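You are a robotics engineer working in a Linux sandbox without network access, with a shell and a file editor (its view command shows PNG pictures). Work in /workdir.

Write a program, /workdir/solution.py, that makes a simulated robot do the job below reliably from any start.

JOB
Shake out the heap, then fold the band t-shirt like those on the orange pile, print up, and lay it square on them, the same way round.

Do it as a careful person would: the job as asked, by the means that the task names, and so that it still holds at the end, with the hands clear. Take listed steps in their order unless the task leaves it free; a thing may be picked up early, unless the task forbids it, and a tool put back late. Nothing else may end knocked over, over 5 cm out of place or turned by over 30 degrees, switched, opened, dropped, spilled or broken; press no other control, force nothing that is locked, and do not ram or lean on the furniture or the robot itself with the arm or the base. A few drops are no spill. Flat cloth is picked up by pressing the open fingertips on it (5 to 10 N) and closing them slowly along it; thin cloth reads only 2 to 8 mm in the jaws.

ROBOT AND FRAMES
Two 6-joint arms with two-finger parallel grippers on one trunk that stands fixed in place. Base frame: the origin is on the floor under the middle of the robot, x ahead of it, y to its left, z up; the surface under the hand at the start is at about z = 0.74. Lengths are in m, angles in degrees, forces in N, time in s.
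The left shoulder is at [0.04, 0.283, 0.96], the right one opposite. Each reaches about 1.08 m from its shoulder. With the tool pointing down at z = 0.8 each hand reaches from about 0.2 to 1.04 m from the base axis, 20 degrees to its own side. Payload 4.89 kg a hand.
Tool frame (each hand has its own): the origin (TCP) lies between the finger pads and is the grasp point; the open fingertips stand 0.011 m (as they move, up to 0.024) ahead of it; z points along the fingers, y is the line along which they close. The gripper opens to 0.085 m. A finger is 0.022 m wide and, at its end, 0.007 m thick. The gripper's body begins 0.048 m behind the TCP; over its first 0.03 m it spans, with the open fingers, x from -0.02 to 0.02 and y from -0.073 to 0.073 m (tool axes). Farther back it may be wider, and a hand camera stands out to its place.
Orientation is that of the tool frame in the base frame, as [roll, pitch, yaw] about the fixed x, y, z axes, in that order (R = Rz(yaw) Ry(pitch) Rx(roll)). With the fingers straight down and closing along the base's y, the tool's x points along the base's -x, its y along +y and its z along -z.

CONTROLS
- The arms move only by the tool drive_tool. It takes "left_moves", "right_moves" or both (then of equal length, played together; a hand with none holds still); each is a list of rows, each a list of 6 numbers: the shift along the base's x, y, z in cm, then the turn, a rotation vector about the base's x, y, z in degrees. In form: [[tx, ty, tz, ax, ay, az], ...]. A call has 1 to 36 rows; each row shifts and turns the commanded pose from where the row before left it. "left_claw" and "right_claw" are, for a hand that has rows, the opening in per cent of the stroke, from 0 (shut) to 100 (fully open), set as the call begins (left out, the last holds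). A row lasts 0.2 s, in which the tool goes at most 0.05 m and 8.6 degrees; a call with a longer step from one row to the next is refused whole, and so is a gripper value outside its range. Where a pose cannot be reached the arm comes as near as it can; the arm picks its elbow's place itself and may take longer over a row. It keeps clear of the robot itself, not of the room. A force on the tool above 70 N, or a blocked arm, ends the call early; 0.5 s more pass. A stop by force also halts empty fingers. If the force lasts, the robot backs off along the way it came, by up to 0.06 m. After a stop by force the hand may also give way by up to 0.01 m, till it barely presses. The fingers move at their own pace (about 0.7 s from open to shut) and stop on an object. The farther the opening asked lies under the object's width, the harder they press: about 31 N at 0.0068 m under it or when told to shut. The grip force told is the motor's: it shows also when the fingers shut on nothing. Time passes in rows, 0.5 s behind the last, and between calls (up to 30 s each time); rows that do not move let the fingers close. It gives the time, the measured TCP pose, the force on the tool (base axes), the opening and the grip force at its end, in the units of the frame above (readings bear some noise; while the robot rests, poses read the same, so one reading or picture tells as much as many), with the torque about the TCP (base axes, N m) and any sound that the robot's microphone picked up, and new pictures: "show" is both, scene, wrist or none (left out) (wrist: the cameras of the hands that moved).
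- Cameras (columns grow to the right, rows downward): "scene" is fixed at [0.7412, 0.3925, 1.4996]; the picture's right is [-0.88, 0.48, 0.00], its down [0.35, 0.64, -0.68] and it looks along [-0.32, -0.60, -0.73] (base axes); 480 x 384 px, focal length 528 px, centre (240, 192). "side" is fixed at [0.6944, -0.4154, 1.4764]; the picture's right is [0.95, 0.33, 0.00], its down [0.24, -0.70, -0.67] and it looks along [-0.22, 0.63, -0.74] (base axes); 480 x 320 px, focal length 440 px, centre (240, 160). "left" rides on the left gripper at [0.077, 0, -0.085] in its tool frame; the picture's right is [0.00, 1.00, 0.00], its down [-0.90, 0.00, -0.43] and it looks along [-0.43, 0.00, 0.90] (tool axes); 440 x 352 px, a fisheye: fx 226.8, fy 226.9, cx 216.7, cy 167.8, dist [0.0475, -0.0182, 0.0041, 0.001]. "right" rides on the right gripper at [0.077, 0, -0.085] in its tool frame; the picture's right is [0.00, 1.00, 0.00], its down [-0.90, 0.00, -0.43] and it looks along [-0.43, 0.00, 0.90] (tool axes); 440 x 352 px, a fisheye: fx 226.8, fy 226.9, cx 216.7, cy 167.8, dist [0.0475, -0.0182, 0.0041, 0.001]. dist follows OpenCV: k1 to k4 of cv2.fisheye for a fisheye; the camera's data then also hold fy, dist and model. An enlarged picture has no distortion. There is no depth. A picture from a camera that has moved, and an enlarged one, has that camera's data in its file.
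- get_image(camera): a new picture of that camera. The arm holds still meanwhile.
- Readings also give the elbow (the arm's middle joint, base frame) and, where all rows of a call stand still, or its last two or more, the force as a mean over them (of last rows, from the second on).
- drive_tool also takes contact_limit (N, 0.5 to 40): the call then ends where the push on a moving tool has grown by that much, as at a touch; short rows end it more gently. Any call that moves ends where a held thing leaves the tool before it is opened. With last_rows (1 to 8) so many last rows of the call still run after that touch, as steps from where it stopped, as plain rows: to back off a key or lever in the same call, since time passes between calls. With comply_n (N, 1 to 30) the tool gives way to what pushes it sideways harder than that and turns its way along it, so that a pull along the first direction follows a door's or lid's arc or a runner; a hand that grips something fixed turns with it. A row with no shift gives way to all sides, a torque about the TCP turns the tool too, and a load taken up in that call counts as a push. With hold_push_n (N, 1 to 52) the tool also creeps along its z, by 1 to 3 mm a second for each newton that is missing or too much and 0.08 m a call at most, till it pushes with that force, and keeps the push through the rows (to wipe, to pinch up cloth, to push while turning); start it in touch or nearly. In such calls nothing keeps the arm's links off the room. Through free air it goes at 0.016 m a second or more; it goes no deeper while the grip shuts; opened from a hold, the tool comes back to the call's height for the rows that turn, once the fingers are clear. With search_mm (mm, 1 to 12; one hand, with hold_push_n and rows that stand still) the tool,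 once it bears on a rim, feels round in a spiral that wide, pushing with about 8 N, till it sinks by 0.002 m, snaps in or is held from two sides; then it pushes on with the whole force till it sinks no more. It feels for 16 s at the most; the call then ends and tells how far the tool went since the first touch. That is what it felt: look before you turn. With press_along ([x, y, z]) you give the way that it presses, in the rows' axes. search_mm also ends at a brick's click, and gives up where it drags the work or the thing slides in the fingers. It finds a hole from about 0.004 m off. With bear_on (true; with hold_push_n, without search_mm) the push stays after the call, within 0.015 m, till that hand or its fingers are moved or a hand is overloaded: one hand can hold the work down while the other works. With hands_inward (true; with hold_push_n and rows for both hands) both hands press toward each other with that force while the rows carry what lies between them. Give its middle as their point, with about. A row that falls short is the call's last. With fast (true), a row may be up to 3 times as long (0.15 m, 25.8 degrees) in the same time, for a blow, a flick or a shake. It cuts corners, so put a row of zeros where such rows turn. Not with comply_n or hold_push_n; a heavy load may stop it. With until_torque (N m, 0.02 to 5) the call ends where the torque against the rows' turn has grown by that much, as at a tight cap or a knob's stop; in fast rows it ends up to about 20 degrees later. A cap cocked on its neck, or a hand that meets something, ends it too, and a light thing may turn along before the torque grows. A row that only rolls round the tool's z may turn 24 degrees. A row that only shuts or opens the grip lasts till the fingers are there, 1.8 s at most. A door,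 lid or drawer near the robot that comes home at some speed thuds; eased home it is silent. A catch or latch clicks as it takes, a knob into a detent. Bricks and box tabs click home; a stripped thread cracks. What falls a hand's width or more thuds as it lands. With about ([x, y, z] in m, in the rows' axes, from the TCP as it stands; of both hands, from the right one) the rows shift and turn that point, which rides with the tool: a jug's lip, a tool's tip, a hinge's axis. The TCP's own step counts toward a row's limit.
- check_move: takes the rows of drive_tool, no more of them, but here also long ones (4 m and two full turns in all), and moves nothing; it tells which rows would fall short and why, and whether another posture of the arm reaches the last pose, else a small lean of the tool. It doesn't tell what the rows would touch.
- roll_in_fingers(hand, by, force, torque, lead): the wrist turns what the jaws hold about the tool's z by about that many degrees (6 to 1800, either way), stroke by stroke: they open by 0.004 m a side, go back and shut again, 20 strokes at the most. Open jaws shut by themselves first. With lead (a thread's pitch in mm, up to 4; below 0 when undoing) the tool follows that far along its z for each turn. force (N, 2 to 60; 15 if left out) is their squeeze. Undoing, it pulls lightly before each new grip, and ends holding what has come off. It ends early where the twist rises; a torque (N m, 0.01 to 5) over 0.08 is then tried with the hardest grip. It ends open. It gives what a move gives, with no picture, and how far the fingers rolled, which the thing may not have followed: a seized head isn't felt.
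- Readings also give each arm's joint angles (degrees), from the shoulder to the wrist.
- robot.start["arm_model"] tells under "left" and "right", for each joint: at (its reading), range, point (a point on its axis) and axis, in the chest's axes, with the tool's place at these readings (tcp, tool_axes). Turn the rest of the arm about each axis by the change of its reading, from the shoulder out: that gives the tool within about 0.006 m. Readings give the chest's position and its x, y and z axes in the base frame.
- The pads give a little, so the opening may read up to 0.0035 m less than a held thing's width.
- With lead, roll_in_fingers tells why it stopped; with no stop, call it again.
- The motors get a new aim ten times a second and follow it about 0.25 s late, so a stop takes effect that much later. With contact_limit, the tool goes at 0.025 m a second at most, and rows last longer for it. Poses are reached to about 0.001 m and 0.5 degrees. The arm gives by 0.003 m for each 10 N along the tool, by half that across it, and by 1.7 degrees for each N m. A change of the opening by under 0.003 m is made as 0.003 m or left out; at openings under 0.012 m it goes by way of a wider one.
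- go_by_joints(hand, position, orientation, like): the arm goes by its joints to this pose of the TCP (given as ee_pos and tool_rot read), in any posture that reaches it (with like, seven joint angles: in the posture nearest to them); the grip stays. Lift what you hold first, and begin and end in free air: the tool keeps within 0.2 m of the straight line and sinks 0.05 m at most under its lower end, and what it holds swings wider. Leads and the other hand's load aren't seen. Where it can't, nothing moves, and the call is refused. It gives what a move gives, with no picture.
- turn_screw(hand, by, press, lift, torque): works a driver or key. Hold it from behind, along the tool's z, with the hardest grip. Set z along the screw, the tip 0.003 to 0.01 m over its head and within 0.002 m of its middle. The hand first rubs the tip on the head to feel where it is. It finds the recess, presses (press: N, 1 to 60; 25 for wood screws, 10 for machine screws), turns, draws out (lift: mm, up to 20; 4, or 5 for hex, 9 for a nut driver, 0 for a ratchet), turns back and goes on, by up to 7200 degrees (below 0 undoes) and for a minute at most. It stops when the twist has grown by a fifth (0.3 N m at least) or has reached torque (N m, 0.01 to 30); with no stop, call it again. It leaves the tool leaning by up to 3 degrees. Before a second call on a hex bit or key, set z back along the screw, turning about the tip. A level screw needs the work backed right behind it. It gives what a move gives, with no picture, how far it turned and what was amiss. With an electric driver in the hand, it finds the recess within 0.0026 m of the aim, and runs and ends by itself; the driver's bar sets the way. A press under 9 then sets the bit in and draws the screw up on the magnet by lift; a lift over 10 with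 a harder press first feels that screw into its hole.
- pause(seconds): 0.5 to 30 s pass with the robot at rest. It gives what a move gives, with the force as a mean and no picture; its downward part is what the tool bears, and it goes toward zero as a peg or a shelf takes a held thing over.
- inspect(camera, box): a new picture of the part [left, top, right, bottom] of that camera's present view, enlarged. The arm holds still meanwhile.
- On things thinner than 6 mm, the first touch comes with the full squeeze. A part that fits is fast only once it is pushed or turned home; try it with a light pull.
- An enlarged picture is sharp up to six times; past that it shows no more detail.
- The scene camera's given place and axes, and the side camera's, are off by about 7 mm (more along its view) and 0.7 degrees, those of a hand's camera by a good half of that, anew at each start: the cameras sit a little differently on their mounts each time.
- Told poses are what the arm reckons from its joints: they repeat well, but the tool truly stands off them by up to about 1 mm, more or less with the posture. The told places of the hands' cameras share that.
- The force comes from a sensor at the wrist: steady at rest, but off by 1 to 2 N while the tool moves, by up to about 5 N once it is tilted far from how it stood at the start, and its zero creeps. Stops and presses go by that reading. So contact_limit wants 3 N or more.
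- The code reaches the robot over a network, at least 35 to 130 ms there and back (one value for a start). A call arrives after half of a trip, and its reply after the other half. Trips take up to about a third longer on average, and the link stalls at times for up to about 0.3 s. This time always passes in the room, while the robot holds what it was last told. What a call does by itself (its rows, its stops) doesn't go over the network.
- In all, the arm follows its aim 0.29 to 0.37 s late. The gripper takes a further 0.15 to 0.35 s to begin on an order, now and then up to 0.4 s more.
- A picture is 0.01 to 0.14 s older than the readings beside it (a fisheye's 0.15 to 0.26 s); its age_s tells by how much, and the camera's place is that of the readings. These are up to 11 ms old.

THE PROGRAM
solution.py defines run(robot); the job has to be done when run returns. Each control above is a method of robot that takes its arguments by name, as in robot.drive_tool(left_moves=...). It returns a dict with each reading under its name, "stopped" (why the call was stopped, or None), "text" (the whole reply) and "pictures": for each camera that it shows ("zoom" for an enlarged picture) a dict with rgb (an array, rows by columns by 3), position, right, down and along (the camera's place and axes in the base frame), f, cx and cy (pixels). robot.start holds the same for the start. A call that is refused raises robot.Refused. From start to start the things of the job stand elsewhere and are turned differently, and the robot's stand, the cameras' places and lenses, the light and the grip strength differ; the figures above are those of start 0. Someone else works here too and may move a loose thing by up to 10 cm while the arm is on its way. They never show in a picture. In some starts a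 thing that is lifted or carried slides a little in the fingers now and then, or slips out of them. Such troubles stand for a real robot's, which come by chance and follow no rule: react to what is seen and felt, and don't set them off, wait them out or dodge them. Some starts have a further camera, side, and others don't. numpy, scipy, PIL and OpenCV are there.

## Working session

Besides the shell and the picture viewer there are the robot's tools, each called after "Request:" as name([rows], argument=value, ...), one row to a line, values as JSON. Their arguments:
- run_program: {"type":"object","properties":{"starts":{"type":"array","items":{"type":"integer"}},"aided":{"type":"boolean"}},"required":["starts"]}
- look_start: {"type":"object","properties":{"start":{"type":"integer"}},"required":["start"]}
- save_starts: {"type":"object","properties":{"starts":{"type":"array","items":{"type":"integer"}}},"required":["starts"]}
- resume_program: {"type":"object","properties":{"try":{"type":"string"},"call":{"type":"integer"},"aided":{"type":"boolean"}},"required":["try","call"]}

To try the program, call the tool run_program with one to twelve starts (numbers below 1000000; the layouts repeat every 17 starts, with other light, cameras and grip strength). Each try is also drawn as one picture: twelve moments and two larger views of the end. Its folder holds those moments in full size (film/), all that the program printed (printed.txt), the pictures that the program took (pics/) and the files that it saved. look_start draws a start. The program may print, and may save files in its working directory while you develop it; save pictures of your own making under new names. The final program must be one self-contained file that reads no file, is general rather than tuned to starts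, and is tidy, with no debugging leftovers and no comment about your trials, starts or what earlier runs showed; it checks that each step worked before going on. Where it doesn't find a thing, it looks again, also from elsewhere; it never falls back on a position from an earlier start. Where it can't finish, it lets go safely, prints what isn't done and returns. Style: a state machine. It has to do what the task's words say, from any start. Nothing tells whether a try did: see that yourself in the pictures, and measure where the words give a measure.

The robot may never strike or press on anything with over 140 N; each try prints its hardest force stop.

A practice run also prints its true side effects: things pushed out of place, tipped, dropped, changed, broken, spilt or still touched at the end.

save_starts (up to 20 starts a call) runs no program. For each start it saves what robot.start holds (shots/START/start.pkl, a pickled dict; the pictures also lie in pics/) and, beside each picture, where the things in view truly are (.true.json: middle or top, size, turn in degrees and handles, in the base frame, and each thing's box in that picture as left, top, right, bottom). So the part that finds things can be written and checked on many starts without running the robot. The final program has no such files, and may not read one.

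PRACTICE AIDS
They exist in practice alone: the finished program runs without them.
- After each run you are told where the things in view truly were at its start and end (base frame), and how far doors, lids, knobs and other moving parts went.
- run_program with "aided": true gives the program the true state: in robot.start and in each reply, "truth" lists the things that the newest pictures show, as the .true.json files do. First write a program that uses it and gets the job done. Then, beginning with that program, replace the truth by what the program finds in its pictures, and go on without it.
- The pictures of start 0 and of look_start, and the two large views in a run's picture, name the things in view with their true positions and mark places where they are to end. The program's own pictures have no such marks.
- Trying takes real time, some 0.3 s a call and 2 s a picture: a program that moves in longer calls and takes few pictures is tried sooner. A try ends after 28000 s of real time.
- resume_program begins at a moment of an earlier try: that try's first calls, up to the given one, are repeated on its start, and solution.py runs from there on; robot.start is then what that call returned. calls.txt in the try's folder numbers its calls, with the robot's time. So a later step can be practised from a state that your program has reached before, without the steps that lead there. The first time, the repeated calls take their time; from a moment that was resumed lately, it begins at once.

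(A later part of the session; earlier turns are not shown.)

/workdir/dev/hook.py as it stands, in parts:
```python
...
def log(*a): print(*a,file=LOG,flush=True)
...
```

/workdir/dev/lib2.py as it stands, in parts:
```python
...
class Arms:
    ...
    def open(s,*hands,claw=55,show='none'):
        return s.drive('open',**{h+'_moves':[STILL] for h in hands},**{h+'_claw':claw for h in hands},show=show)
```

View /tmp/a.png

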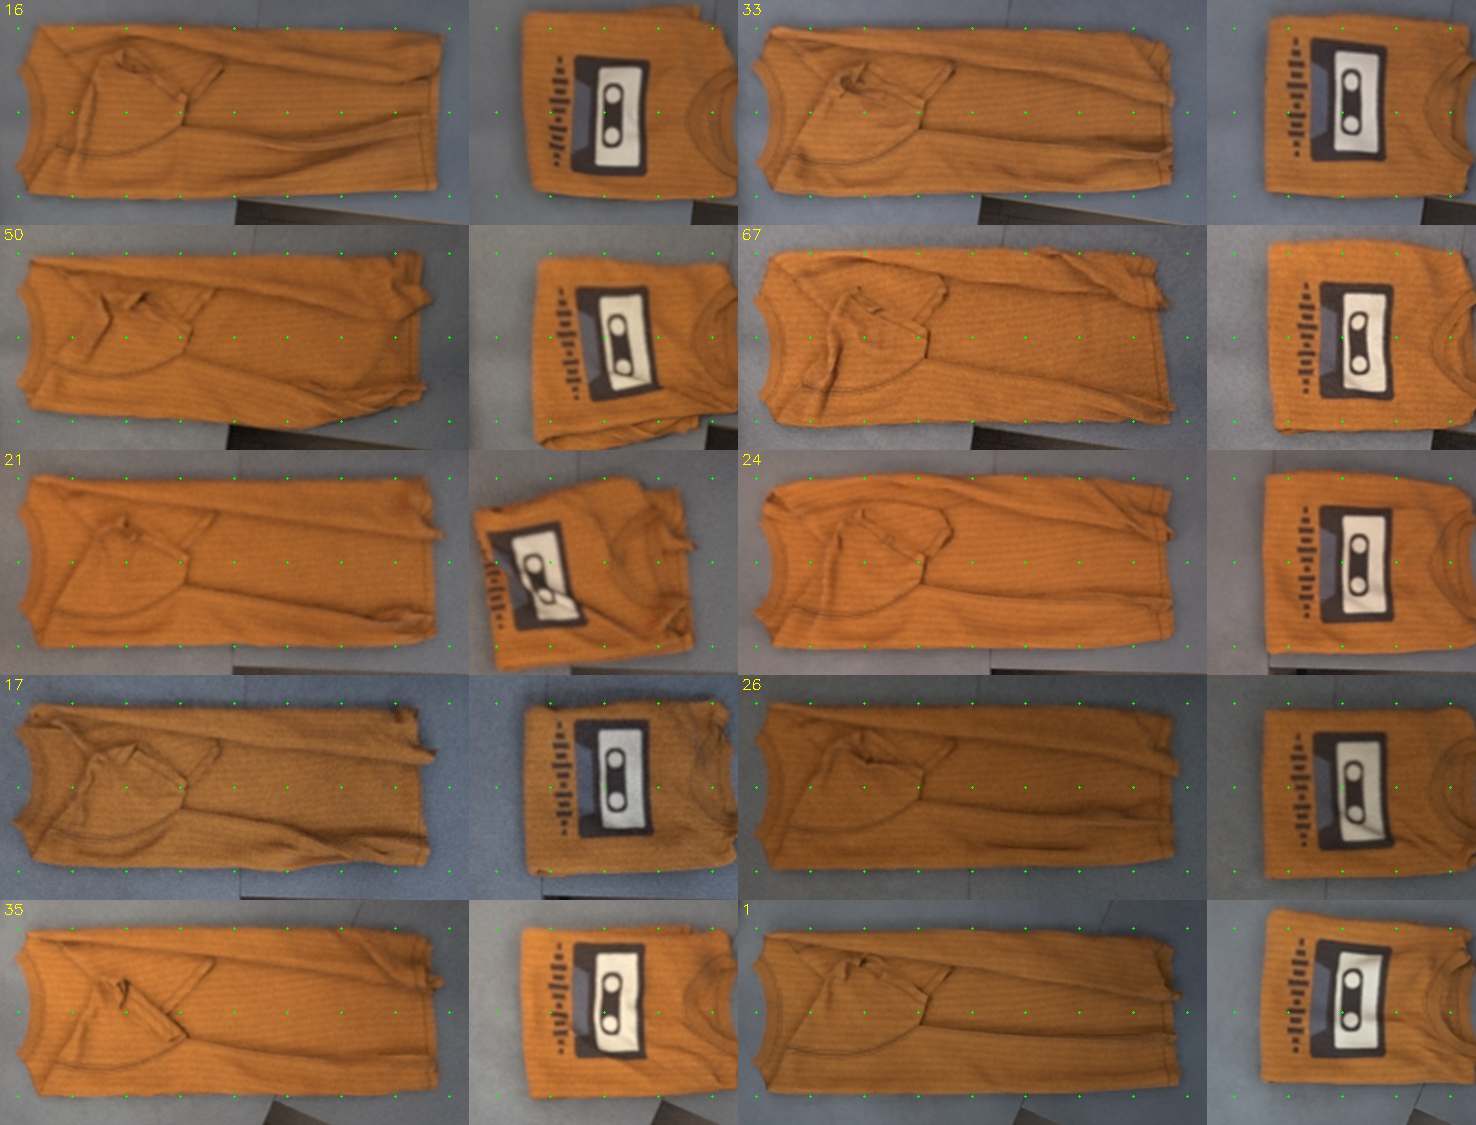

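```bash
cd /workdir; cat dev/pin.py; python dev/pin.py fold_length 017 018 019 020 | cut -c1-200; grep -h "left the tool" runs/0[12]*/log.txt | cut -c1-90
```

```text
import sys,re,glob
tag=sys.argv[1]
for run in sys.argv[2:]:
  for f in sorted(glob.glob(f'runs/{run}_start*/log.txt'),key=lambda f:int(re.search(r'start(\d+)',f)[1])):
    o=f[5:-8].ljust(12); on=False
    for l in open(f):
        if re.match(r'\[\d+\] '+tag+r'\S*pinch/claws|\[\d+\] '+tag+' n',l):
            on=True; o+=' | '+re.search(r'\(\+([\d.]+)',l)[1]+' '+' '.join('%s F%4.1f op%4.1f ff%4.1f'%(h,float(F),float(op)*1000,float(ff)) for h,F,op,ff in re.findall(r'\| ([lr]) \[.*?\] F\[.*?, .*?, (.*?)\] op (\S+) ff (\S+)',l))
        if on and l.startswith('   * pack'): o+=l[9:].rstrip(); break
        if on and ('TROUBLE' in l or 'release' in l) and tag!='fold_length': break
    print(o[:230])
017_start0   | 5.7 l F 8.6 op 2.7 ff 5.9 r F 4.2 op 3.6 ff30.6 | 3.4 l F 0.3 op 0.0 ff25.1 r F-2.3 op 3.6 ff31.0
017_start3   | 2.9 l F11.2 op 6.0 ff15.2 r F 7.0 op 4.1 ff19.6 | 5.3 l F 2.7 op 4.8 ff13.9 r F 1.3 op 4.1 ff19.5 -87.8 0.343 0.286 0.874 [ 0.146 -0.004]
017_start5  
017_start7   | 3.3 l F 8.6 op 3.2 ff33.2 r F 3.7 op 4.4 ff32.7 | 4.7 l F 1.2 op 2.8 ff32.9 r F 0.9 op 4.4 ff32.5 -87.5 0.347 0.264 0.906 [0.156 0.003]
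017_start9   | 5.7 l F 8.4 op 2.0 ff 5.4 r F 5.5 op 4.0 ff21.0 | 5.8 l F 0.9 op 1.1 ff 2.6 r F-0.5 op 3.5 ff20.9 -81.6 0.341 0.28 0.913 [0.149 0.012]
017_start10  | 5.8 l F 9.1 op 4.4 ff10.4 r F 4.1 op 3.2 ff33.8 | 6.0 l F 0.0 op 3.6 ff 7.0 r F 0.1 op 3.2 ff33.7 -85.9 0.346 0.282 0.917 [0.151 0.001]
017_start11  | 5.7 l F 7.2 op 2.1 ff14.2 r F 6.0 op 3.6 ff35.5 | 5.4 l F 1.1 op 2.1 ff14.6 r F 0.8 op 3.6 ff35.5 -83.8 0.345 0.28 0.874 [ 0.148 -0.02 ]
017_start12  | 5.8 l F10.2 op 3.0 ff 3.8 r F 4.9 op 4.6 ff 4.0 | 5.0 l F 0.2 op 1.5 ff20.7 r F 0.3 op 4.6 ff 4.1 -85.8 0.347 0.285 0.894 [0.147 0.   ]
017_start13  | 5.7 l F 8.9 op 5.9 ff 7.7 r F 6.0 op 3.1 ff40.6 | 4.7 l F 2.0 op 2.8 ff41.0 r F 0.7 op 3.1 ff40.8 -87.6 0.348 0.291 0.916 [ 0.157 -0.002]
017_start14  | 3.0 l F 6.1 op 3.5 ff40.1 r F 5.2 op 3.1 ff39.4 | 5.5 l F 1.2 op 3.5 ff39.5 r F 1.7 op 3.1 ff40.1 -86.2 0.338 0.274 0.915 [0.148 0.   ]
017_start15  | 2.7 l F 8.9 op 3.2 ff20.5 r F 6.1 op 3.6 ff21.2 | 4.9 l F-0.1 op 2.4 ff20.6 r F 1.8 op 3.2 ff20.6 -90.7 0.348 0.288 0.91 [ 0.155 -0.005]
017_start16 
018_start0   | 5.7 l F 9.5 op 2.7 ff11.3 r F 3.6 op 4.8 ff 9.1 | 5.9 l F 1.4 op 2.1 ff 9.2 r F-1.5 op 4.0 ff 6.6 -88.2 0.354 0.283 0.922 [ 0.157 -0.006]
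018_start2   | 2.4 l F 7.5 op 4.0 ff25.5 r F 6.8 op 4.0 ff25.5 | 6.3 l F 0.5 op 4.0 ff25.7 r F 0.4 op 4.0 ff25.9 -93.4 0.351 0.278 0.922 [ 0.157 -0.   ]
018_start3   | 2.8 l F 9.2 op 3.2 ff19.5 r F 6.2 op 3.6 ff19.5 | 5.6 l F 1.9 op 2.8 ff20.0 r F 1.5 op 3.6 ff19.4 -88.4 0.357 0.268 0.903 [ 0.159 -0.011]
018_start4   | 5.7 l F 6.0 op 3.3 ff 7.0 r F 7.9 op 3.7 ff23.9 | 1.3 l F 2.0 op13.7 ff 0.0 | 5.7 l F 2.1 op 3.7 ff 2.2 | 5.4 l F-0.6 op 1.9 ff23.7 r F 2.3 op 3.7 ff24.0 -87.2 0.358 0.293 0.92 [0.16  0
018_start5   | 3.4 l F 8.6 op 2.5 ff25.0 r F 7.1 op 3.2 ff25.2 | 5.9 l F 0.3 op 2.5 ff24.8 r F 0.2 op 3.2 ff24.8 -89.3 0.339 0.303 0.887 [ 0.153 -0.004]
018_start6   | 5.7 l F 6.9 op 1.2 ff 0.6 r F 4.2 op 3.6 ff24.3 | 1.3 l F 2.8 op14.0 ff 0.1 | 1.6 l F 2.1 op 0.0 ff19.2 | 3.4 l F 8.5 op 3.2 ff23.8 | 5.8 l F-0.8 op 2.8 ff23.9 r F 1.0 op 3.6 ff23.7 -84
018_start10  | 5.7 l F10.5 op 0.0 ff 4.2 r F 3.8 op 3.2 ff34.1 | 3.7 l F14.2 op 2.9 ff34.1 | 5.2 l F 0.4 op 2.5 ff33.6 r F 0.0 op 3.2 ff33.8 -90.1 0.36 0.288 0.895 [0.17  0.004]
018_start11  | 5.6 l F12.6 op 7.1 ff12.0 r F 6.2 op 4.0 ff 7.0 | 1.3 r F 3.2 op14.7 ff 0.1 | 5.7 r F 3.3 op 3.6 ff 9.1 | 5.5 l F 1.4 op 4.4 ff35.8 r F 1.3 op 3.6 ff 9.7 -87.3 0.359 0.273 0.902 [0.165 
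018_start12  | 2.9 l F 7.7 op 4.2 ff20.6 r F 5.6 op 4.6 ff20.9 | 5.1 l F 0.5 op 3.4 ff20.9 r F 0.2 op 4.2 ff21.1 -86.5 0.347 0.286 0.901 [0.157 0.01 ]
018_start13  | 5.7 l F 8.6 op 3.9 ff15.2 r F 4.8 op 3.1 ff41.3 | 4.9 l F 1.8 op 3.1 ff11.8 r F 1.0 op 3.1 ff41.3 -88.2 0.361 0.289 0.915 [0.168 0.001]
018_start15  | 5.7 l F 8.3 op 6.5 ff 9.1 r F 5.7 op 2.7 ff20.8 | 6.2 l F 0.0 op 3.6 ff21.1 r F 2.0 op 2.7 ff21.4 -94.5 0.355 0.295 0.916 [ 0.164 -0.004]
018_start16 
019_start1  
019_start16 
019_start17  | 5.8 l F10.5 op 1.9 ff12.2 r F 7.1 op 4.0 ff15.5 | 5.9 l F-1.0 op 1.6 ff11.7 r F 0.5 op 3.6 ff15.1 -83.5 0.331 0.273 0.904 [0.136 0.006]
019_start18 
019_start20  | 5.6 l F 7.4 op 2.3 ff11.7 r F 7.2 op 5.3 ff 4.8 | 1.1 r F 3.4 op14.1 ff 0.1 | 1.5 r F 3.2 op 2.7 ff40.5 | 6.5 l F 0.4 op 2.3 ff12.1 r F 1.3 op 2.7 ff40.5 -90.1 0.36 0.297 0.932 [ 0.166 
019_start22  | 2.1 l F 8.5 op 6.0 ff23.0 r F 5.5 op 3.2 ff35.9 | 6.7 l F 1.6 op 5.5 ff21.4 r F-0.5 op 3.2 ff35.7 -94.7 0.345 0.292 0.917 [ 0.151 -0.011]
019_start23  | 5.8 l F 7.2 op 3.2 ff11.7 r F 5.5 op 4.0 ff31.8 | 6.1 l F 0.8 op 2.9 ff 9.9 r F 1.0 op 4.0 ff31.8 -87.4 0.367 0.291 0.921 [0.166 0.001]
019_start25  | 5.8 l F 8.5 op 3.6 ff16.2 r F 5.8 op 3.2 ff41.1 | 5.5 l F 0.2 op 3.6 ff16.6 r F 1.5 op 3.2 ff40.4 -86.1 0.353 0.285 0.899 [ 0.159 -0.003]
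019_start27  | 2.5 l F 9.6 op 4.1 ff43.6 r F 7.5 op 3.1 ff43.4 | 5.2 l F 0.8 op 3.7 ff43.5 r F 2.4 op 3.1 ff43.6 -88.1 0.349 0.273 0.908 [0.16  0.008]
019_start33  | 1.9 l F 8.2 op 2.7 ff40.6 r F 4.9 op 2.7 ff40.9 | 6.1 l F 0.7 op 2.7 ff40.7 r F-0.8 op 2.7 ff40.9 -87.1 0.333 0.303 0.909 [0.148 0.003]
019_start35  | 5.8 l F 3.1 op 4.0 ff25.4 r F10.8 op 5.1 ff 7.3 | 2.3 r F 2.2 op14.1 ff 0.1 | 2.0 r F 1.9 op 2.9 ff25.6 | 5.7 l F 1.4 op 4.0 ff25.7 r F 1.1 op 2.9 ff25.9 -109.8 0.36 0.304 0.875 [0.151 
019_start50  | 2.7 l F 4.9 op 4.3 ff27.6 r F 6.1 op 3.2 ff27.8 | 3.8 l F-2.0 op 4.0 ff27.9 r F-0.5 op 2.9 ff27.2
020_start1   | 2.2 l F 3.7 op 3.2 ff27.5 r F 7.8 op 2.9 ff27.5 | 5.9 l F 0.6 op 3.2 ff27.4 r F 1.4 op 2.3 ff27.9 -113.8 0.352 0.272 0.874 [ 0.153 -0.001]
020_start16  | 5.6 l F 5.6 op 0.0 ff 1.9 r F 6.9 op 2.3 ff34.1 | 5.7 l F 6.7 op 3.1 ff 6.8 | 1.2 l F 3.2 op14.8 ff 0.0 | 1.9 l F 2.9 op 2.1 ff33.3 | 6.9 l F-0.6 op 2.1 ff33.9 r F 1.4 op 2.3 ff33.6 -83
020_start17  | 5.7 l F11.3 op 2.9 ff16.5 r F 6.1 op 4.0 ff44.6 | 6.1 l F-0.8 op 2.9 ff15.6 r F-0.4 op 4.0 ff44.7 -85.7 0.342 0.27 0.912 [0.156 0.016]
020_start18  | 5.8 l F 6.2 op 3.2 ff38.9 r F 4.9 op 3.5 ff 8.2 | 6.6 l F 2.4 op 3.2 ff38.6 r F 0.2 op 3.5 ff 7.0 -113.5 0.358 0.286 0.898 [0.152 0.003]
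020_start21  | 5.8 l F 8.5 op 1.3 ff10.4 r F 7.0 op 4.0 ff11.5 | 4.6 l F 0.3 op 0.0 ff 0.1 r F-0.2 op 4.0 ff 9.8 -78.3 0.337 0.289 0.881 [0.101 0.01 ]
020_start24  | 2.9 l F 9.1 op 4.0 ff24.7 r F 3.4 op 3.5 ff24.6 | 5.1 l F 0.9 op 3.5 ff24.5 r F-0.5 op 3.5 ff25.0 -90.9 0.351 0.293 0.894 [ 0.163 -0.001]
020_start26  | 5.8 l F11.5 op 4.3 ff 4.0 r F 4.9 op 4.0 ff23.0 | 2.2 l F 1.1 op14.4 ff 0.1 | 1.4 l F 0.5 op 1.2 ff22.9 | 5.6 l F-0.5 op 0.8 ff23.1 r F 0.0 op 3.6 ff23.0 -86.8 0.353 0.27 0.921 [0.156 0
020_start33  | 1.8 l F 7.9 op 2.7 ff40.8 r F 4.4 op 2.7 ff40.8 | 6.0 l F 1.2 op 2.7 ff40.8 r F-0.2 op 2.7 ff41.0 -82.4 0.332 0.29 0.913 [0.145 0.006]
020_start35  | 6.8 l F 2.2 op 3.6 ff25.4 r F 8.8 op 3.2 ff 3.9 | 1.3 r F 2.8 op14.1 ff 0.1 | 1.5 r F 2.8 op 1.5 ff25.6 | 5.7 l F 1.2 op 3.6 ff26.2 r F 0.0 op 0.8 ff25.5 -109.5 0.355 0.27 0.91 [0.153 0
020_start50  | 5.8 l F 9.9 op 4.9 ff 5.8 r F 5.0 op 4.9 ff27.7 | 2.2 l F 1.1 op14.4 ff 0.1 | 5.9 l F 1.5 op 6.5 ff 3.6 | 6.7 l F-1.0 op 2.0 ff27.9 r F 0.5 op 4.9 ff28.3 -76.9 0.351 0.315 0.813 [0.152 
020_start52  | 5.7 l F 1.9 op 3.2 ff39.7 r F 8.3 op 3.2 ff18.6 | 6.0 l F 0.0 op 3.2 ff39.8 r F 0.1 op 2.4 ff15.9 -110.8 0.354 0.281 0.919 [0.153 0.014]
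020_start67  | 5.8 l F 8.3 op 2.5 ff 7.4 r F 6.4 op 3.2 ff44.1 | 1.8 l F 2.2 op14.1 ff 0.0 | 1.7 l F 2.4 op 1.5 ff44.2 | 6.0 l F-0.5 op 1.5 ff43.3 r F 1.1 op 3.2 ff43.8 -82.2 0.346 0.307 0.886 [ 0.154
[56] carry n6 clk 132.0 (+1.4) real 36 STOP stopped in row 4 (left hand): the held thing l
[57] take_tail n11 clk 141.8 (+2.0) real 23 STOP stopped in row 6 (right hand): the held t
[43] fold_length n20 clk 108.5 (+3.4) real 62 STOP stopped in row 14 (left hand): the held
[153] lift n10 clk 382.0 (+1.5) real 20 STOP stopped in row 4 (left hand): the held thing 
[35] lift n11 clk 89.3 (+2.0) real 47 STOP stopped in row 7 (left hand): the held thing le
[69] carry/pinch_end/pinch/claws n1 clk 156.6 (+2.0) real 49 STOP stopped in row 1 (left h
[43] fold_length n22 clk 110.0 (+4.6) real 100 STOP stopped in row 19 (left hand): the hel
```

```bash
cd /workdir; cat > dev/len.py <<'E'
import sys,re,glob,ast,numpy as np,math
R=[]
for run in sys.argv[1:]:
  for f in sorted(glob.glob(f'runs/{run}_start*/log.txt'),key=lambda f:int(re.search(r'start(\d+)',f)[1])):
    T=None; st=None; pk=None; T1=T2=None; sw=None
    for l in open(f):
        if l.startswith('      T '): T=ast.literal_eval(l[8:])
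        if l.startswith('   * assess') and not st: sw=l.split()[3:6]
        m=re.search(r'\* shift (left |right )?([\d.]+) .*strip \[ *([-\d.]+) +([-\d.]+) *\] ([-\d.]+)',l)
        if m and not st: st=list(map(float,m.groups()[1:])); T1=T
        if l.startswith('   * pack') and st and not pk: pk=l.replace('[',' ').replace(']',' ').split()[2:]; T2=T
        if 'TROUBLE' in l and not pk: break
    if not pk: continue
    a=math.radians(st[3]); A=np.array([[math.cos(a),math.sin(a)],[-math.sin(a),math.cos(a)]]); loc=lambda p:(np.array(p)[...,:2]-st[1:3])@A.T*1000
    n1=loc(T1['neck']); C1=loc(T1['corners']); C2=loc(T2['corners']); n2=loc(T2['neck']); cr=C2[np.argsort(-C2[:,0])[:2]]; cr=cr[np.argsort(cr[:,1])]
    h1=loc(T1['own_corners'][:2]).mean(0); h2=loc(T2['own_corners'][:2]).mean(0)
    L=cr[:,0].mean()-n2[0]
    R.append([n1[0],C1[:,1].mean(),L,float(pk[1]),st[0],float(sw[0])])
    print(f"{f[5:-8]:12} shift {st[0]:.2f} neck0 {n1[0]:4.0f},{n1[1]:4.0f} mid {C1[:,1].mean():4.0f} strip {sw} | hem moved {h2[0]-h1[0]-st[0]*1000:4.0f},{h2[1]-h1[1]:4.0f} | crease {cr[:,0].mean()-st[0]*1000:5.0f} lat {cr[:,1].mean():4.0f} w {cr[1,1]-cr[0,1]:4.0f} skew {cr[1,0]-cr[0,0]:4.0f} neck {n2[0]-st[0]*1000:5.0f},{n2[1]:4.0f} L {L:4.0f} cam {pk[1]} {pk[2]} lab {pk[4]} {pk[5]}")
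R=np.array(R); print(R.mean(0),R.std(0)); print(np.corrcoef(R.T).round(2))
E
python dev/len.py 018 019 020; grep -n "FAR_GRIP, NEAR\|COLLAR_" src_018/d_job.py
```

```text
018_start0   shift 0.04 neck0   -5,  -3 mid   -8 strip ['0.675', '0.273', '0.937'] | hem moved   -7,  -6 | crease  -392 lat    6 w  275 skew    8 neck  -729,   7 L  336 cam 0.354 0.283 lab 0.157 -0.006
018_start2   shift 0.18 neck0  -16,   3 mid   -1 strip ['0.688', '0.266', '0.924'] | hem moved   -2,  -6 | crease  -390 lat   -8 w  271 skew   11 neck  -721,   0 L  331 cam 0.351 0.278 lab 0.157 -0.
018_start3   shift 0.19 neck0  -11,  11 mid    3 strip ['0.68', '0.261', '0.92'] | hem moved  -10,  -4 | crease  -393 lat   11 w  254 skew   -3 neck  -725,  -1 L  332 cam 0.357 0.268 lab 0.159 -0.011
018_start4   shift 0.12 neck0  -11, -13 mid   -8 strip ['0.664', '0.278', '0.938'] | hem moved  -21,  -4 | crease  -398 lat   -7 w  274 skew    6 neck  -734, -21 L  336 cam 0.358 0.293 lab 0.16 0.003
018_start5   shift 0.23 neck0  -18,   7 mid   -1 strip ['0.672', '0.288', '0.91'] | hem moved  -31,   2 | crease  -406 lat    7 w  289 skew  -16 neck  -727,   8 L  322 cam 0.339 0.303 lab 0.153 -0.004
018_start6   shift 0.25 neck0  -18, -12 mid   -9 strip ['0.698', '0.275', '0.908'] | hem moved   -1, -51 | crease  -410 lat   -6 w  265 skew    1 neck  -733, -38 L  322 cam 0.351 0.29 lab 0.161 -0.012
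018_start10  shift 0.02 neck0  -15,  -3 mid   -1 strip ['0.676', '0.271', '0.926'] | hem moved   -3, -20 | crease  -399 lat   -9 w  277 skew    9 neck  -729, -10 L  330 cam 0.36 0.288 lab 0.17 0.004
018_start11  shift 0.16 neck0   -9,  14 mid   -1 strip ['0.666', '0.26', '0.917'] | hem moved  -15,  -5 | crease  -394 lat    3 w  253 skew    2 neck  -736,   6 L  341 cam 0.359 0.273 lab 0.165 0.005
018_start12  shift 0.02 neck0  -17,  -2 mid   -2 strip ['0.684', '0.269', '0.927'] | hem moved   -9,   1 | crease  -395 lat    6 w  271 skew   -5 neck  -723, -10 L  329 cam 0.347 0.286 lab 0.157 0.01
018_start13  shift 0.02 neck0  -16,  -8 mid   -8 strip ['0.681', '0.273', '0.946'] | hem moved   -0,  -2 | crease  -394 lat    3 w  276 skew    1 neck  -730, -14 L  336 cam 0.361 0.289 lab 0.168 0.001
018_start15  shift 0.09 neck0  -18,   1 mid   -7 strip ['0.673', '0.28', '0.936'] | hem moved   -7, -19 | crease  -393 lat  -16 w  279 skew   -0 neck  -729,  -0 L  336 cam 0.355 0.295 lab 0.164 -0.004
019_start17  shift 0.08 neck0  -14,  -2 mid   -3 strip ['0.656', '0.275', '0.875'] | hem moved  -27,   2 | crease  -401 lat   16 w  265 skew   -5 neck  -718,  -3 L  317 cam 0.331 0.273 lab 0.136 0.006
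019_start20  shift 0.21 neck0   -6,  -6 mid   -7 strip ['0.681', '0.279', '0.948'] | hem moved    4,  -2 | crease  -382 lat   -7 w  282 skew    7 neck  -729,  -3 L  347 cam 0.36 0.297 lab 0.166 -0.004
019_start22  shift 0.23 neck0  -19,   3 mid   -3 strip ['0.673', '0.275', '0.928'] | hem moved  -19, -27 | crease  -400 lat  -31 w  283 skew   24 neck  -725,   1 L  325 cam 0.345 0.292 lab 0.151 -0.011
019_start23  shift 0.28 neck0   -6, -11 mid   -8 strip ['0.672', '0.283', '0.931'] | hem moved   -9,  10 | crease  -394 lat    2 w  280 skew   11 neck  -745,  -5 L  351 cam 0.367 0.291 lab 0.166 0.001
019_start25  shift 0.07 neck0  -16,  -6 mid   -6 strip ['0.661', '0.271', '0.926'] | hem moved   -9, -15 | crease  -400 lat    2 w  273 skew   -5 neck  -735,  -8 L  335 cam 0.353 0.285 lab 0.159 -0.003
019_start27  shift 0.02 neck0  -11,   1 mid    4 strip ['0.67', '0.265', '0.92'] | hem moved  -21, -27 | crease  -409 lat   -3 w  256 skew    9 neck  -734,  -6 L  326 cam 0.349 0.273 lab 0.16 0.008
019_start33  shift 0.32 neck0  -18,  -8 mid    2 strip ['0.663', '0.283', '0.905'] | hem moved  -29, -35 | crease  -410 lat  -17 w  280 skew   15 neck  -724,  -9 L  314 cam 0.333 0.303 lab 0.148 0.003
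019_start35  shift 0.17 neck0  -19, -16 mid  -13 strip ['0.685', '0.293', '0.883'] | hem moved  -24,  -8 | crease  -405 lat   -2 w  291 skew   -6 neck  -730, -23 L  325 cam 0.36 0.304 lab 0.151 0.014
020_start1   shift 0.21 neck0  -17,   1 mid    1 strip ['0.679', '0.261', '0.928'] | hem moved  -17, -33 | crease  -396 lat  -23 w  256 skew   13 neck  -725, -11 L  328 cam 0.352 0.272 lab 0.153 -0.001
020_start16  shift 0.31 neck0  -19,   0 mid  -11 strip ['0.672', '0.279', '0.924'] | hem moved   -7, -47 | crease  -399 lat  -21 w  273 skew  -24 neck  -722,   3 L  323 cam 0.35 0.308 lab 0.153 -0.022
020_start17  shift 0.06 neck0  -18,  -9 mid    6 strip ['0.662', '0.257', '0.909'] | hem moved  -10,   9 | crease  -397 lat   18 w  257 skew   -4 neck  -724,  -5 L  327 cam 0.342 0.27 lab 0.156 0.016
020_start18  shift 0.20 neck0  -13, -11 mid   -2 strip ['0.683', '0.273', '0.915'] | hem moved  -14, -19 | crease  -390 lat  -13 w  269 skew    8 neck  -723, -14 L  333 cam 0.358 0.286 lab 0.152 0.003
020_start24  shift 0.02 neck0  -17,   4 mid    3 strip ['0.669', '0.284', '0.916'] | hem moved   -9,  -6 | crease  -398 lat    1 w  282 skew   -3 neck  -727,  -3 L  329 cam 0.351 0.293 lab 0.163 -0.001
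020_start26  shift 0.15 neck0  -11,  -3 mid    1 strip ['0.674', '0.265', '0.919'] | hem moved  -16,  -5 | crease  -391 lat   15 w  254 skew    5 neck  -726,   8 L  336 cam 0.353 0.27 lab 0.156 0.004
020_start33  shift 0.29 neck0  -22,  -1 mid    1 strip ['0.668', '0.267', '0.92'] | hem moved  -31, -19 | crease  -405 lat   -9 w  270 skew    5 neck  -721,  -2 L  315 cam 0.332 0.29 lab 0.145 0.006
020_start35  shift 0.20 neck0  -13, -16 mid   -0 strip ['0.679', '0.271', '0.929'] | hem moved  -12, -10 | crease  -392 lat    1 w  262 skew   -5 neck  -716,  -9 L  324 cam 0.355 0.27 lab 0.153 0.017
020_start50  shift 0.35 neck0   -4,   3 mid   -3 strip ['0.662', '0.286', '0.861'] | hem moved  -36,  46 | crease  -407 lat   38 w  289 skew   -3 neck  -727,   8 L  320 cam 0.351 0.315 lab 0.152 0.018
020_start52  shift 0.21 neck0  -19, -11 mid  -10 strip ['0.677', '0.277', '0.909'] | hem moved   -1,  -8 | crease  -384 lat    2 w  266 skew   -6 neck  -719, -11 L  334 cam 0.354 0.281 lab 0.153 0.014
020_start67  shift 0.32 neck0   -9,   5 mid   -4 strip ['0.665', '0.285', '0.912'] | hem moved  -31, -22 | crease  -402 lat   -0 w  281 skew   -8 neck  -728,   5 L  326 cam 0.346 0.307 lab 0.154 -0.008
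[-1.42945504e+01 -3.07839309e+00  3.29480293e+02  3.51133333e-01
  1.67333333e-01  6.73600000e-01] [4.81244682 4.74528774 8.43061442 0.00865538 0.10214151 0.0091382 ]
[[ 1.   -0.03  0.5   0.43  0.05 -0.16]
 [-0.03  1.   -0.3  -0.43 -0.14 -0.27]
 [ 0.5  -0.3   1.    0.79 -0.25  0.18]
 [ 0.43 -0.43  0.79  1.   -0.18  0.43]
 [ 0.05 -0.14 -0.25 -0.18  1.   -0.  ]
 [-0.16 -0.27  0.18  0.43 -0.    1.  ]]
12:COLLAR_GRIP = {'left': (0.022, 0.02, 0.724), 'right': (0.024, 0.014, 0.72)}  # inset, bite, the collar's way in the fold
431:            inset, bite, way = COLLAR_GRIP[hand]
```

```bash
cd /workdir; wc -l src/*.py; cat dev/build.sh; cat src/a_geo.py src/b_see.py
```

```text
   88 src/a_geo.py
  191 src/b_see.py
  264 src/c_arm.py
  666 src/d_job.py
 1209 total
cd /workdir; cat src/a_geo.py src/b_see.py src/c_arm.py src/d_job.py dev/hook.py dev/var.py > solution.py
"""Shake out the t-shirt, fold it like those on the pile and lay it on them."""
import contextlib
import math

import cv2
import numpy as np
from scipy.spatial.transform import Rotation

HANDS = ('left', 'right')
TABLE_Z = 0.74
PILE_Z = 0.779


class Trouble(Exception):
    """A step did not work."""


class Moved(Trouble):
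    """The cloth no longer lies where it was seen."""


# ---------------------------------------------------------------- plane geometry

def unit(v):
    v = np.asarray(v, float)
    return v / (np.linalg.norm(v) + 1e-12)


def heading(v):
    return math.degrees(math.atan2(v[1], v[0]))


def toward(angle):
    return np.array([math.cos(math.radians(angle)), math.sin(math.radians(angle))])


def wrap(angle):
    return (angle + 180) % 360 - 180


def left_of(v):
    return np.array([-v[1], v[0]])


def extreme(points, direction):
    return points[np.argmax(points @ np.asarray(direction, float))]


class Frame:
    """Axes in the table's plane: the first along `angle`, the second to its left."""

    def __init__(self, origin, angle):
        self.place(origin, angle)

    def place(self, origin, angle):
        self.origin = np.asarray(origin, float)
        self.angle = angle
        self.ahead = toward(angle)
        self.left = left_of(self.ahead)

    def at(self, ahead, left):
        return self.origin + ahead * self.ahead + left * self.left

    def world(self, points):
        return self.origin + np.asarray(points) @ np.array([self.ahead, self.left])

    def local(self, points):
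        return (np.asarray(points) - self.origin) @ np.array([self.ahead, self.left]).T

    def pose(self, ahead, left, z, yaw=0., tilt=0.):
        return np.r_[self.at(ahead, left), z, self.angle + yaw, tilt]


class Box(Frame):
    """The smallest rectangle round some points, with its first axis nearest to `direction`."""

    def __init__(self, points, direction):
        centre, _, angle = cv2.minAreaRect(np.float32(points * 1000))
        angle = max((angle + 90 * k for k in range(4)), key=lambda a: toward(a) @ direction)
        super().__init__(np.array(centre) / 1000, wrap(angle))
        self.length, self.width = np.ptp(self.local(points), axis=0)
        self.fill = cv2.contourArea(np.float32(points)) / (self.length * self.width)

    def corners(self, margin=0.):
        half = np.array([self.length, self.width]) / 2 + margin
        return self.world(half * [[1, 1], [1, -1], [-1, -1], [-1, 1]])


# ---------------------------------------------------------------- seeing

CELL = 0.003

# Half of the flat shirt's outline, from the middle of the neck: (toward the collar, sideways).
NECK = [(-0.020, 0.), (-0.016, 0.045), (0., 0.080)]
SHOULDER, CUFF_TOP, CUFF_LOW = (-0.060, 0.214), (-0.163, 0.384), (-0.280, 0.310)
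ARMPIT, HEM = (-0.273, 0.260), (-0.685, 0.250)
SLEEVE = [NECK[2], SHOULDER, CUFF_TOP, CUFF_LOW, ARMPIT]
COLLAR = [(a, -b) for a, b in NECK[:0:-1]] + NECK[:2]
UPPER_SIDE = COLLAR + SLEEVE
WHOLE_SIDE = UPPER_SIDE + [(-0.36, 0.250), HEM, (HEM[0], 0.)]


def project(pic, points):
    """Pixel columns and rows of base-frame points, and whether the picture shows them."""
    d = points - np.asarray(pic['position'])
    x, y, z = (d @ np.asarray(pic[axis]) for axis in ('right', 'down', 'along'))
    r = np.hypot(x, y) + 1e-9
    t = np.arctan2(r, z)
    if pic.get('model') == 'fisheye':
        k = pic['dist']
        scale = t * (1 + t * t * np.polyval(k[::-1], t * t)) / r
    else:
        scale = 1 / np.maximum(z, 1e-3)
    col = pic['cx'] + pic['f'] * scale * x
    row = pic['cy'] + pic.get('fy', pic['f']) * scale * y
    rows, cols = np.shape(pic['rgb'])[:2]
    return col, row, (t < 1.05) & (col > 0) & (row > 0) & (col < cols - 1) & (row < rows - 1)


class View:
    """A picture redrawn from straight above, on the plane at height z."""

    def __init__(self, pic, centre, half=0.55, z=TABLE_Z + 0.005):
        self.corner = np.asarray(centre[:2], float) - half
        steps = np.arange(0, 2 * half, CELL)
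        x, y = np.meshgrid(self.corner[0] + steps, self.corner[1] + steps)
        self.grid = np.dstack([x, y])
        col, row, shown = project(pic, np.dstack([x, y, np.full_like(x, z)]))
        rgb = cv2.remap(np.float32(pic['rgb']), np.float32(col), np.float32(row), cv2.INTER_LINEAR)
        logs = np.log(cv2.GaussianBlur(rgb, (0, 0), 0.8) + 6)
        self.red = logs[..., 0] - logs[..., 2]
        self.green = logs[..., 1] - logs[..., 2]
        self.light = logs.mean(axis=2)
        self.shown = shown
        self.clear = shown & (row < 1.13 * pic['cy'])  # a hand's fingers hide the rows below
        orange = np.uint8(shown & (self.red > 0.62) & (self.green > 0.25))
        self.orange = cv2.morphologyEx(orange, cv2.MORPH_OPEN, np.ones((3, 3)))

    def cells(self, points):
        return np.int32(np.round((np.asarray(points) - self.corner) / CELL))

    def sample(self, image, points):
        cell = np.clip(self.cells(points), 0, len(image) - 1)
        return image[cell[..., 1], cell[..., 0]]

    def filled(self, outline):
        return cv2.fillPoly(np.zeros_like(self.orange), [self.cells(outline)], 1)

    def outlines(self, without=None):
        """Outlines of the orange things, the largest first, leaving out a polygon."""
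        mask = self.orange if without is None else self.orange & (1 - self.filled(without))
        found = cv2.findContours(mask, cv2.RETR_EXTERNAL, cv2.CHAIN_APPROX_NONE)[0]
        found = sorted(found, key=cv2.contourArea, reverse=True)
        return [c[:, 0] * CELL + self.corner for c in found if cv2.contourArea(c) * CELL ** 2 > 0.012]

    def label(self, outline):
        """The points of the print's white label within an outline."""
        inside = cv2.erode(self.filled(outline), np.ones((5, 5))) > 0
        cloth = inside & (self.orange > 0)
        if not cloth.any():
            return np.zeros((0, 2))
        white = inside & (self.red < 0.45) & (self.light > np.median(self.light[cloth]) + 0.15)
        return self.grid[cv2.morphologyEx(np.uint8(white), cv2.MORPH_OPEN, np.ones((3, 3))) > 0]

    def depth(self, outline):
        """Each cell's distance from an outline, positive inside."""
        mask = self.filled(outline)
        inner, outer = (cv2.distanceTransform(m, cv2.DIST_L2, 5) for m in (mask, 1 - mask))
        return (inner - outer) * CELL


def centroid(outline):
    m = cv2.moments(np.float32(outline * 1000))
    return np.array([m['m10'], m['m01']]) / m['m00'] / 1000


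def edge(points, axis, place, sign, spread=0.006):
    """How far an outline reaches across `axis`, to the side `sign`, at a place along it."""
    near = points[abs(points[:, axis] - place) < spread, 1 - axis]
    if not len(near):
        raise Trouble('the shirt is not shaped as expected')
    return sign * np.max(sign * near)


def edge_line(points, places, sign):
    """A straight line through one long side of an outline."""
    return np.poly1d(np.polyfit(places, [edge(points, 0, place, sign) for place in places], 1))


def straightened(outline, direction):
    """The rectangle round a folded shirt, set on the line midway between its long sides."""
    box = Box(outline, direction)
    shape = box.local(outline)
    places = np.linspace(0.05 - box.length / 2, box.length / 2 - 0.075, 14)
    middle = (edge_line(shape, places, 1) + edge_line(shape, places, -1)) / 2
    box.place(box.at(0, middle(0)), box.angle + math.degrees(middle[1]))
    return box


def changed(before, now, point):
    """The share of the area round a point in which two views disagree about the cloth."""
    near = now.clear & (np.linalg.norm(now.grid - point, axis=2) < 0.06)
    slack = np.ones((9, 9))
    was_cloth = before.sample(cv2.erode(before.orange, slack), now.grid) > 0
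    was_bare = before.sample(cv2.dilate(before.orange, slack), now.grid) == 0
    wrong = np.where(now.orange > 0, was_bare, was_cloth)
    return wrong[near].mean() if near.any() else 0.


def fit_shape(view, outline, shape):
    """Lay a part of the flat shirt's edge on an outline. Gives the neck's frame and the misfit."""
    corners = np.array(shape)
    probes, wanted = [], []
    for a, b in zip(corners, corners[1:]):
        inward = left_of(unit(b - a))
        for point in np.linspace(a, b, max(2, int(np.linalg.norm(b - a) / 0.025) + 1), endpoint=False):
            probes += [point + 0.008 * inward, point - 0.008 * inward]
            wanted += [0.008, -0.008]
    probes = np.array(probes)
    middle = probes.mean(axis=0)
    depth = view.depth(outline)
    centre, angle = centroid(outline), 0.
    for reach, step, swing, turn in ((0.3, 0.02, 180, 8), (0.024, 0.006, 8, 2), (0.006, 0.002, 2, 0.5)):
        shifts = np.arange(-reach, reach + 1e-6, step)
        places = centre + np.dstack(np.meshgrid(shifts, shifts)).reshape(-1, 1, 2)
        tries = []
        for a in angle + np.arange(-swing, swing + 1e-6, turn):
            found = view.sample(depth, places + Frame((0, 0), a).world(probes - middle))
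            cost = np.minimum(abs(found - wanted), 0.03).mean(axis=1)
            tries.append((cost.min(), a, cost.argmin()))
        misfit, angle, best = min(tries)
        centre = places[best, 0]
    return Frame(centre - Frame((0, 0), angle).world(middle), wrap(angle)), misfit


def find_pile(view, near, without=None):
    """The rectangle of the folded shirts nearest to a place, pointing to their collar."""
    boxes = []
    for outline in view.outlines(without):
        label = view.label(outline)
        if len(label) * CELL ** 2 > 0.002:
            boxes.append(Box(outline, centroid(outline) - label.mean(axis=0)))
    boxes = [box for box in boxes if 0.3 < box.length < 0.42 and 0.23 < box.width < 0.33 and box.fill > 0.8]
    return min(boxes, key=lambda box: np.linalg.norm(box.origin - near), default=None)


def find_table(view, heap, pile):
    """The frame of the work place: on the table's front edge, pointing to the back."""
    cloth = view.filled(heap) | view.orange
    grown = cv2.dilate(cloth, np.ones((9, 9))) > 0
    ring = (cv2.dilate(view.filled(heap), np.ones((31, 31))) > 0) & ~grown & view.shown
    red, green, light = (channel - np.median(channel[ring]) for channel in (view.red, view.green, view.light))
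    top = view.shown & (cv2.GaussianBlur(red, (0, 0), 1.5) < 0.09) & (abs(green) < 0.2) & (light > -0.55)
    top = cv2.morphologyEx(np.uint8(top | grown), cv2.MORPH_CLOSE, np.ones((3, 3)))
    top = cv2.morphologyEx(top, cv2.MORPH_OPEN, np.ones((15, 15)))
    parts = cv2.connectedComponents(top)[1]
    middle = centroid(heap)
    top = np.uint8(parts == view.sample(parts, middle))
    rim = (top > cv2.erode(top, np.ones((3, 3)))) & (cv2.erode(np.uint8(view.shown), np.ones((7, 7))) > 0)
    rim = view.grid[rim]

    def straightness(angle):
        local = Frame(middle, angle).local(rim)
        return sum((np.histogram(c, np.arange(-1, 1, 0.008))[0] ** 2).sum() for c in local.T)

    angle = max(np.arange(0, 90, 0.5), key=straightness)
    axes = max((Frame(middle, angle + 90 * k) for k in range(4)), key=lambda f: f.left @ (pile.origin - middle))

    def room(starts, direction):
        steps = np.arange(0, 0.6, CELL)[:, None]
        return np.median([np.argmin(view.sample(top, s + steps * direction)) for s in starts]) * CELL

    end = -room([axes.at(a, 0) for a in np.linspace(-0.12, 0.06, 7)], -axes.left)
    front = -room([axes.at(0, end + b) for b in np.linspace(0.05, 0.25, 7)], -axes.ahead)
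    if end > -0.1 or front > -0.1:
        return None
    return Frame(axes.at(front, end + 0.4), wrap(axes.angle))
```

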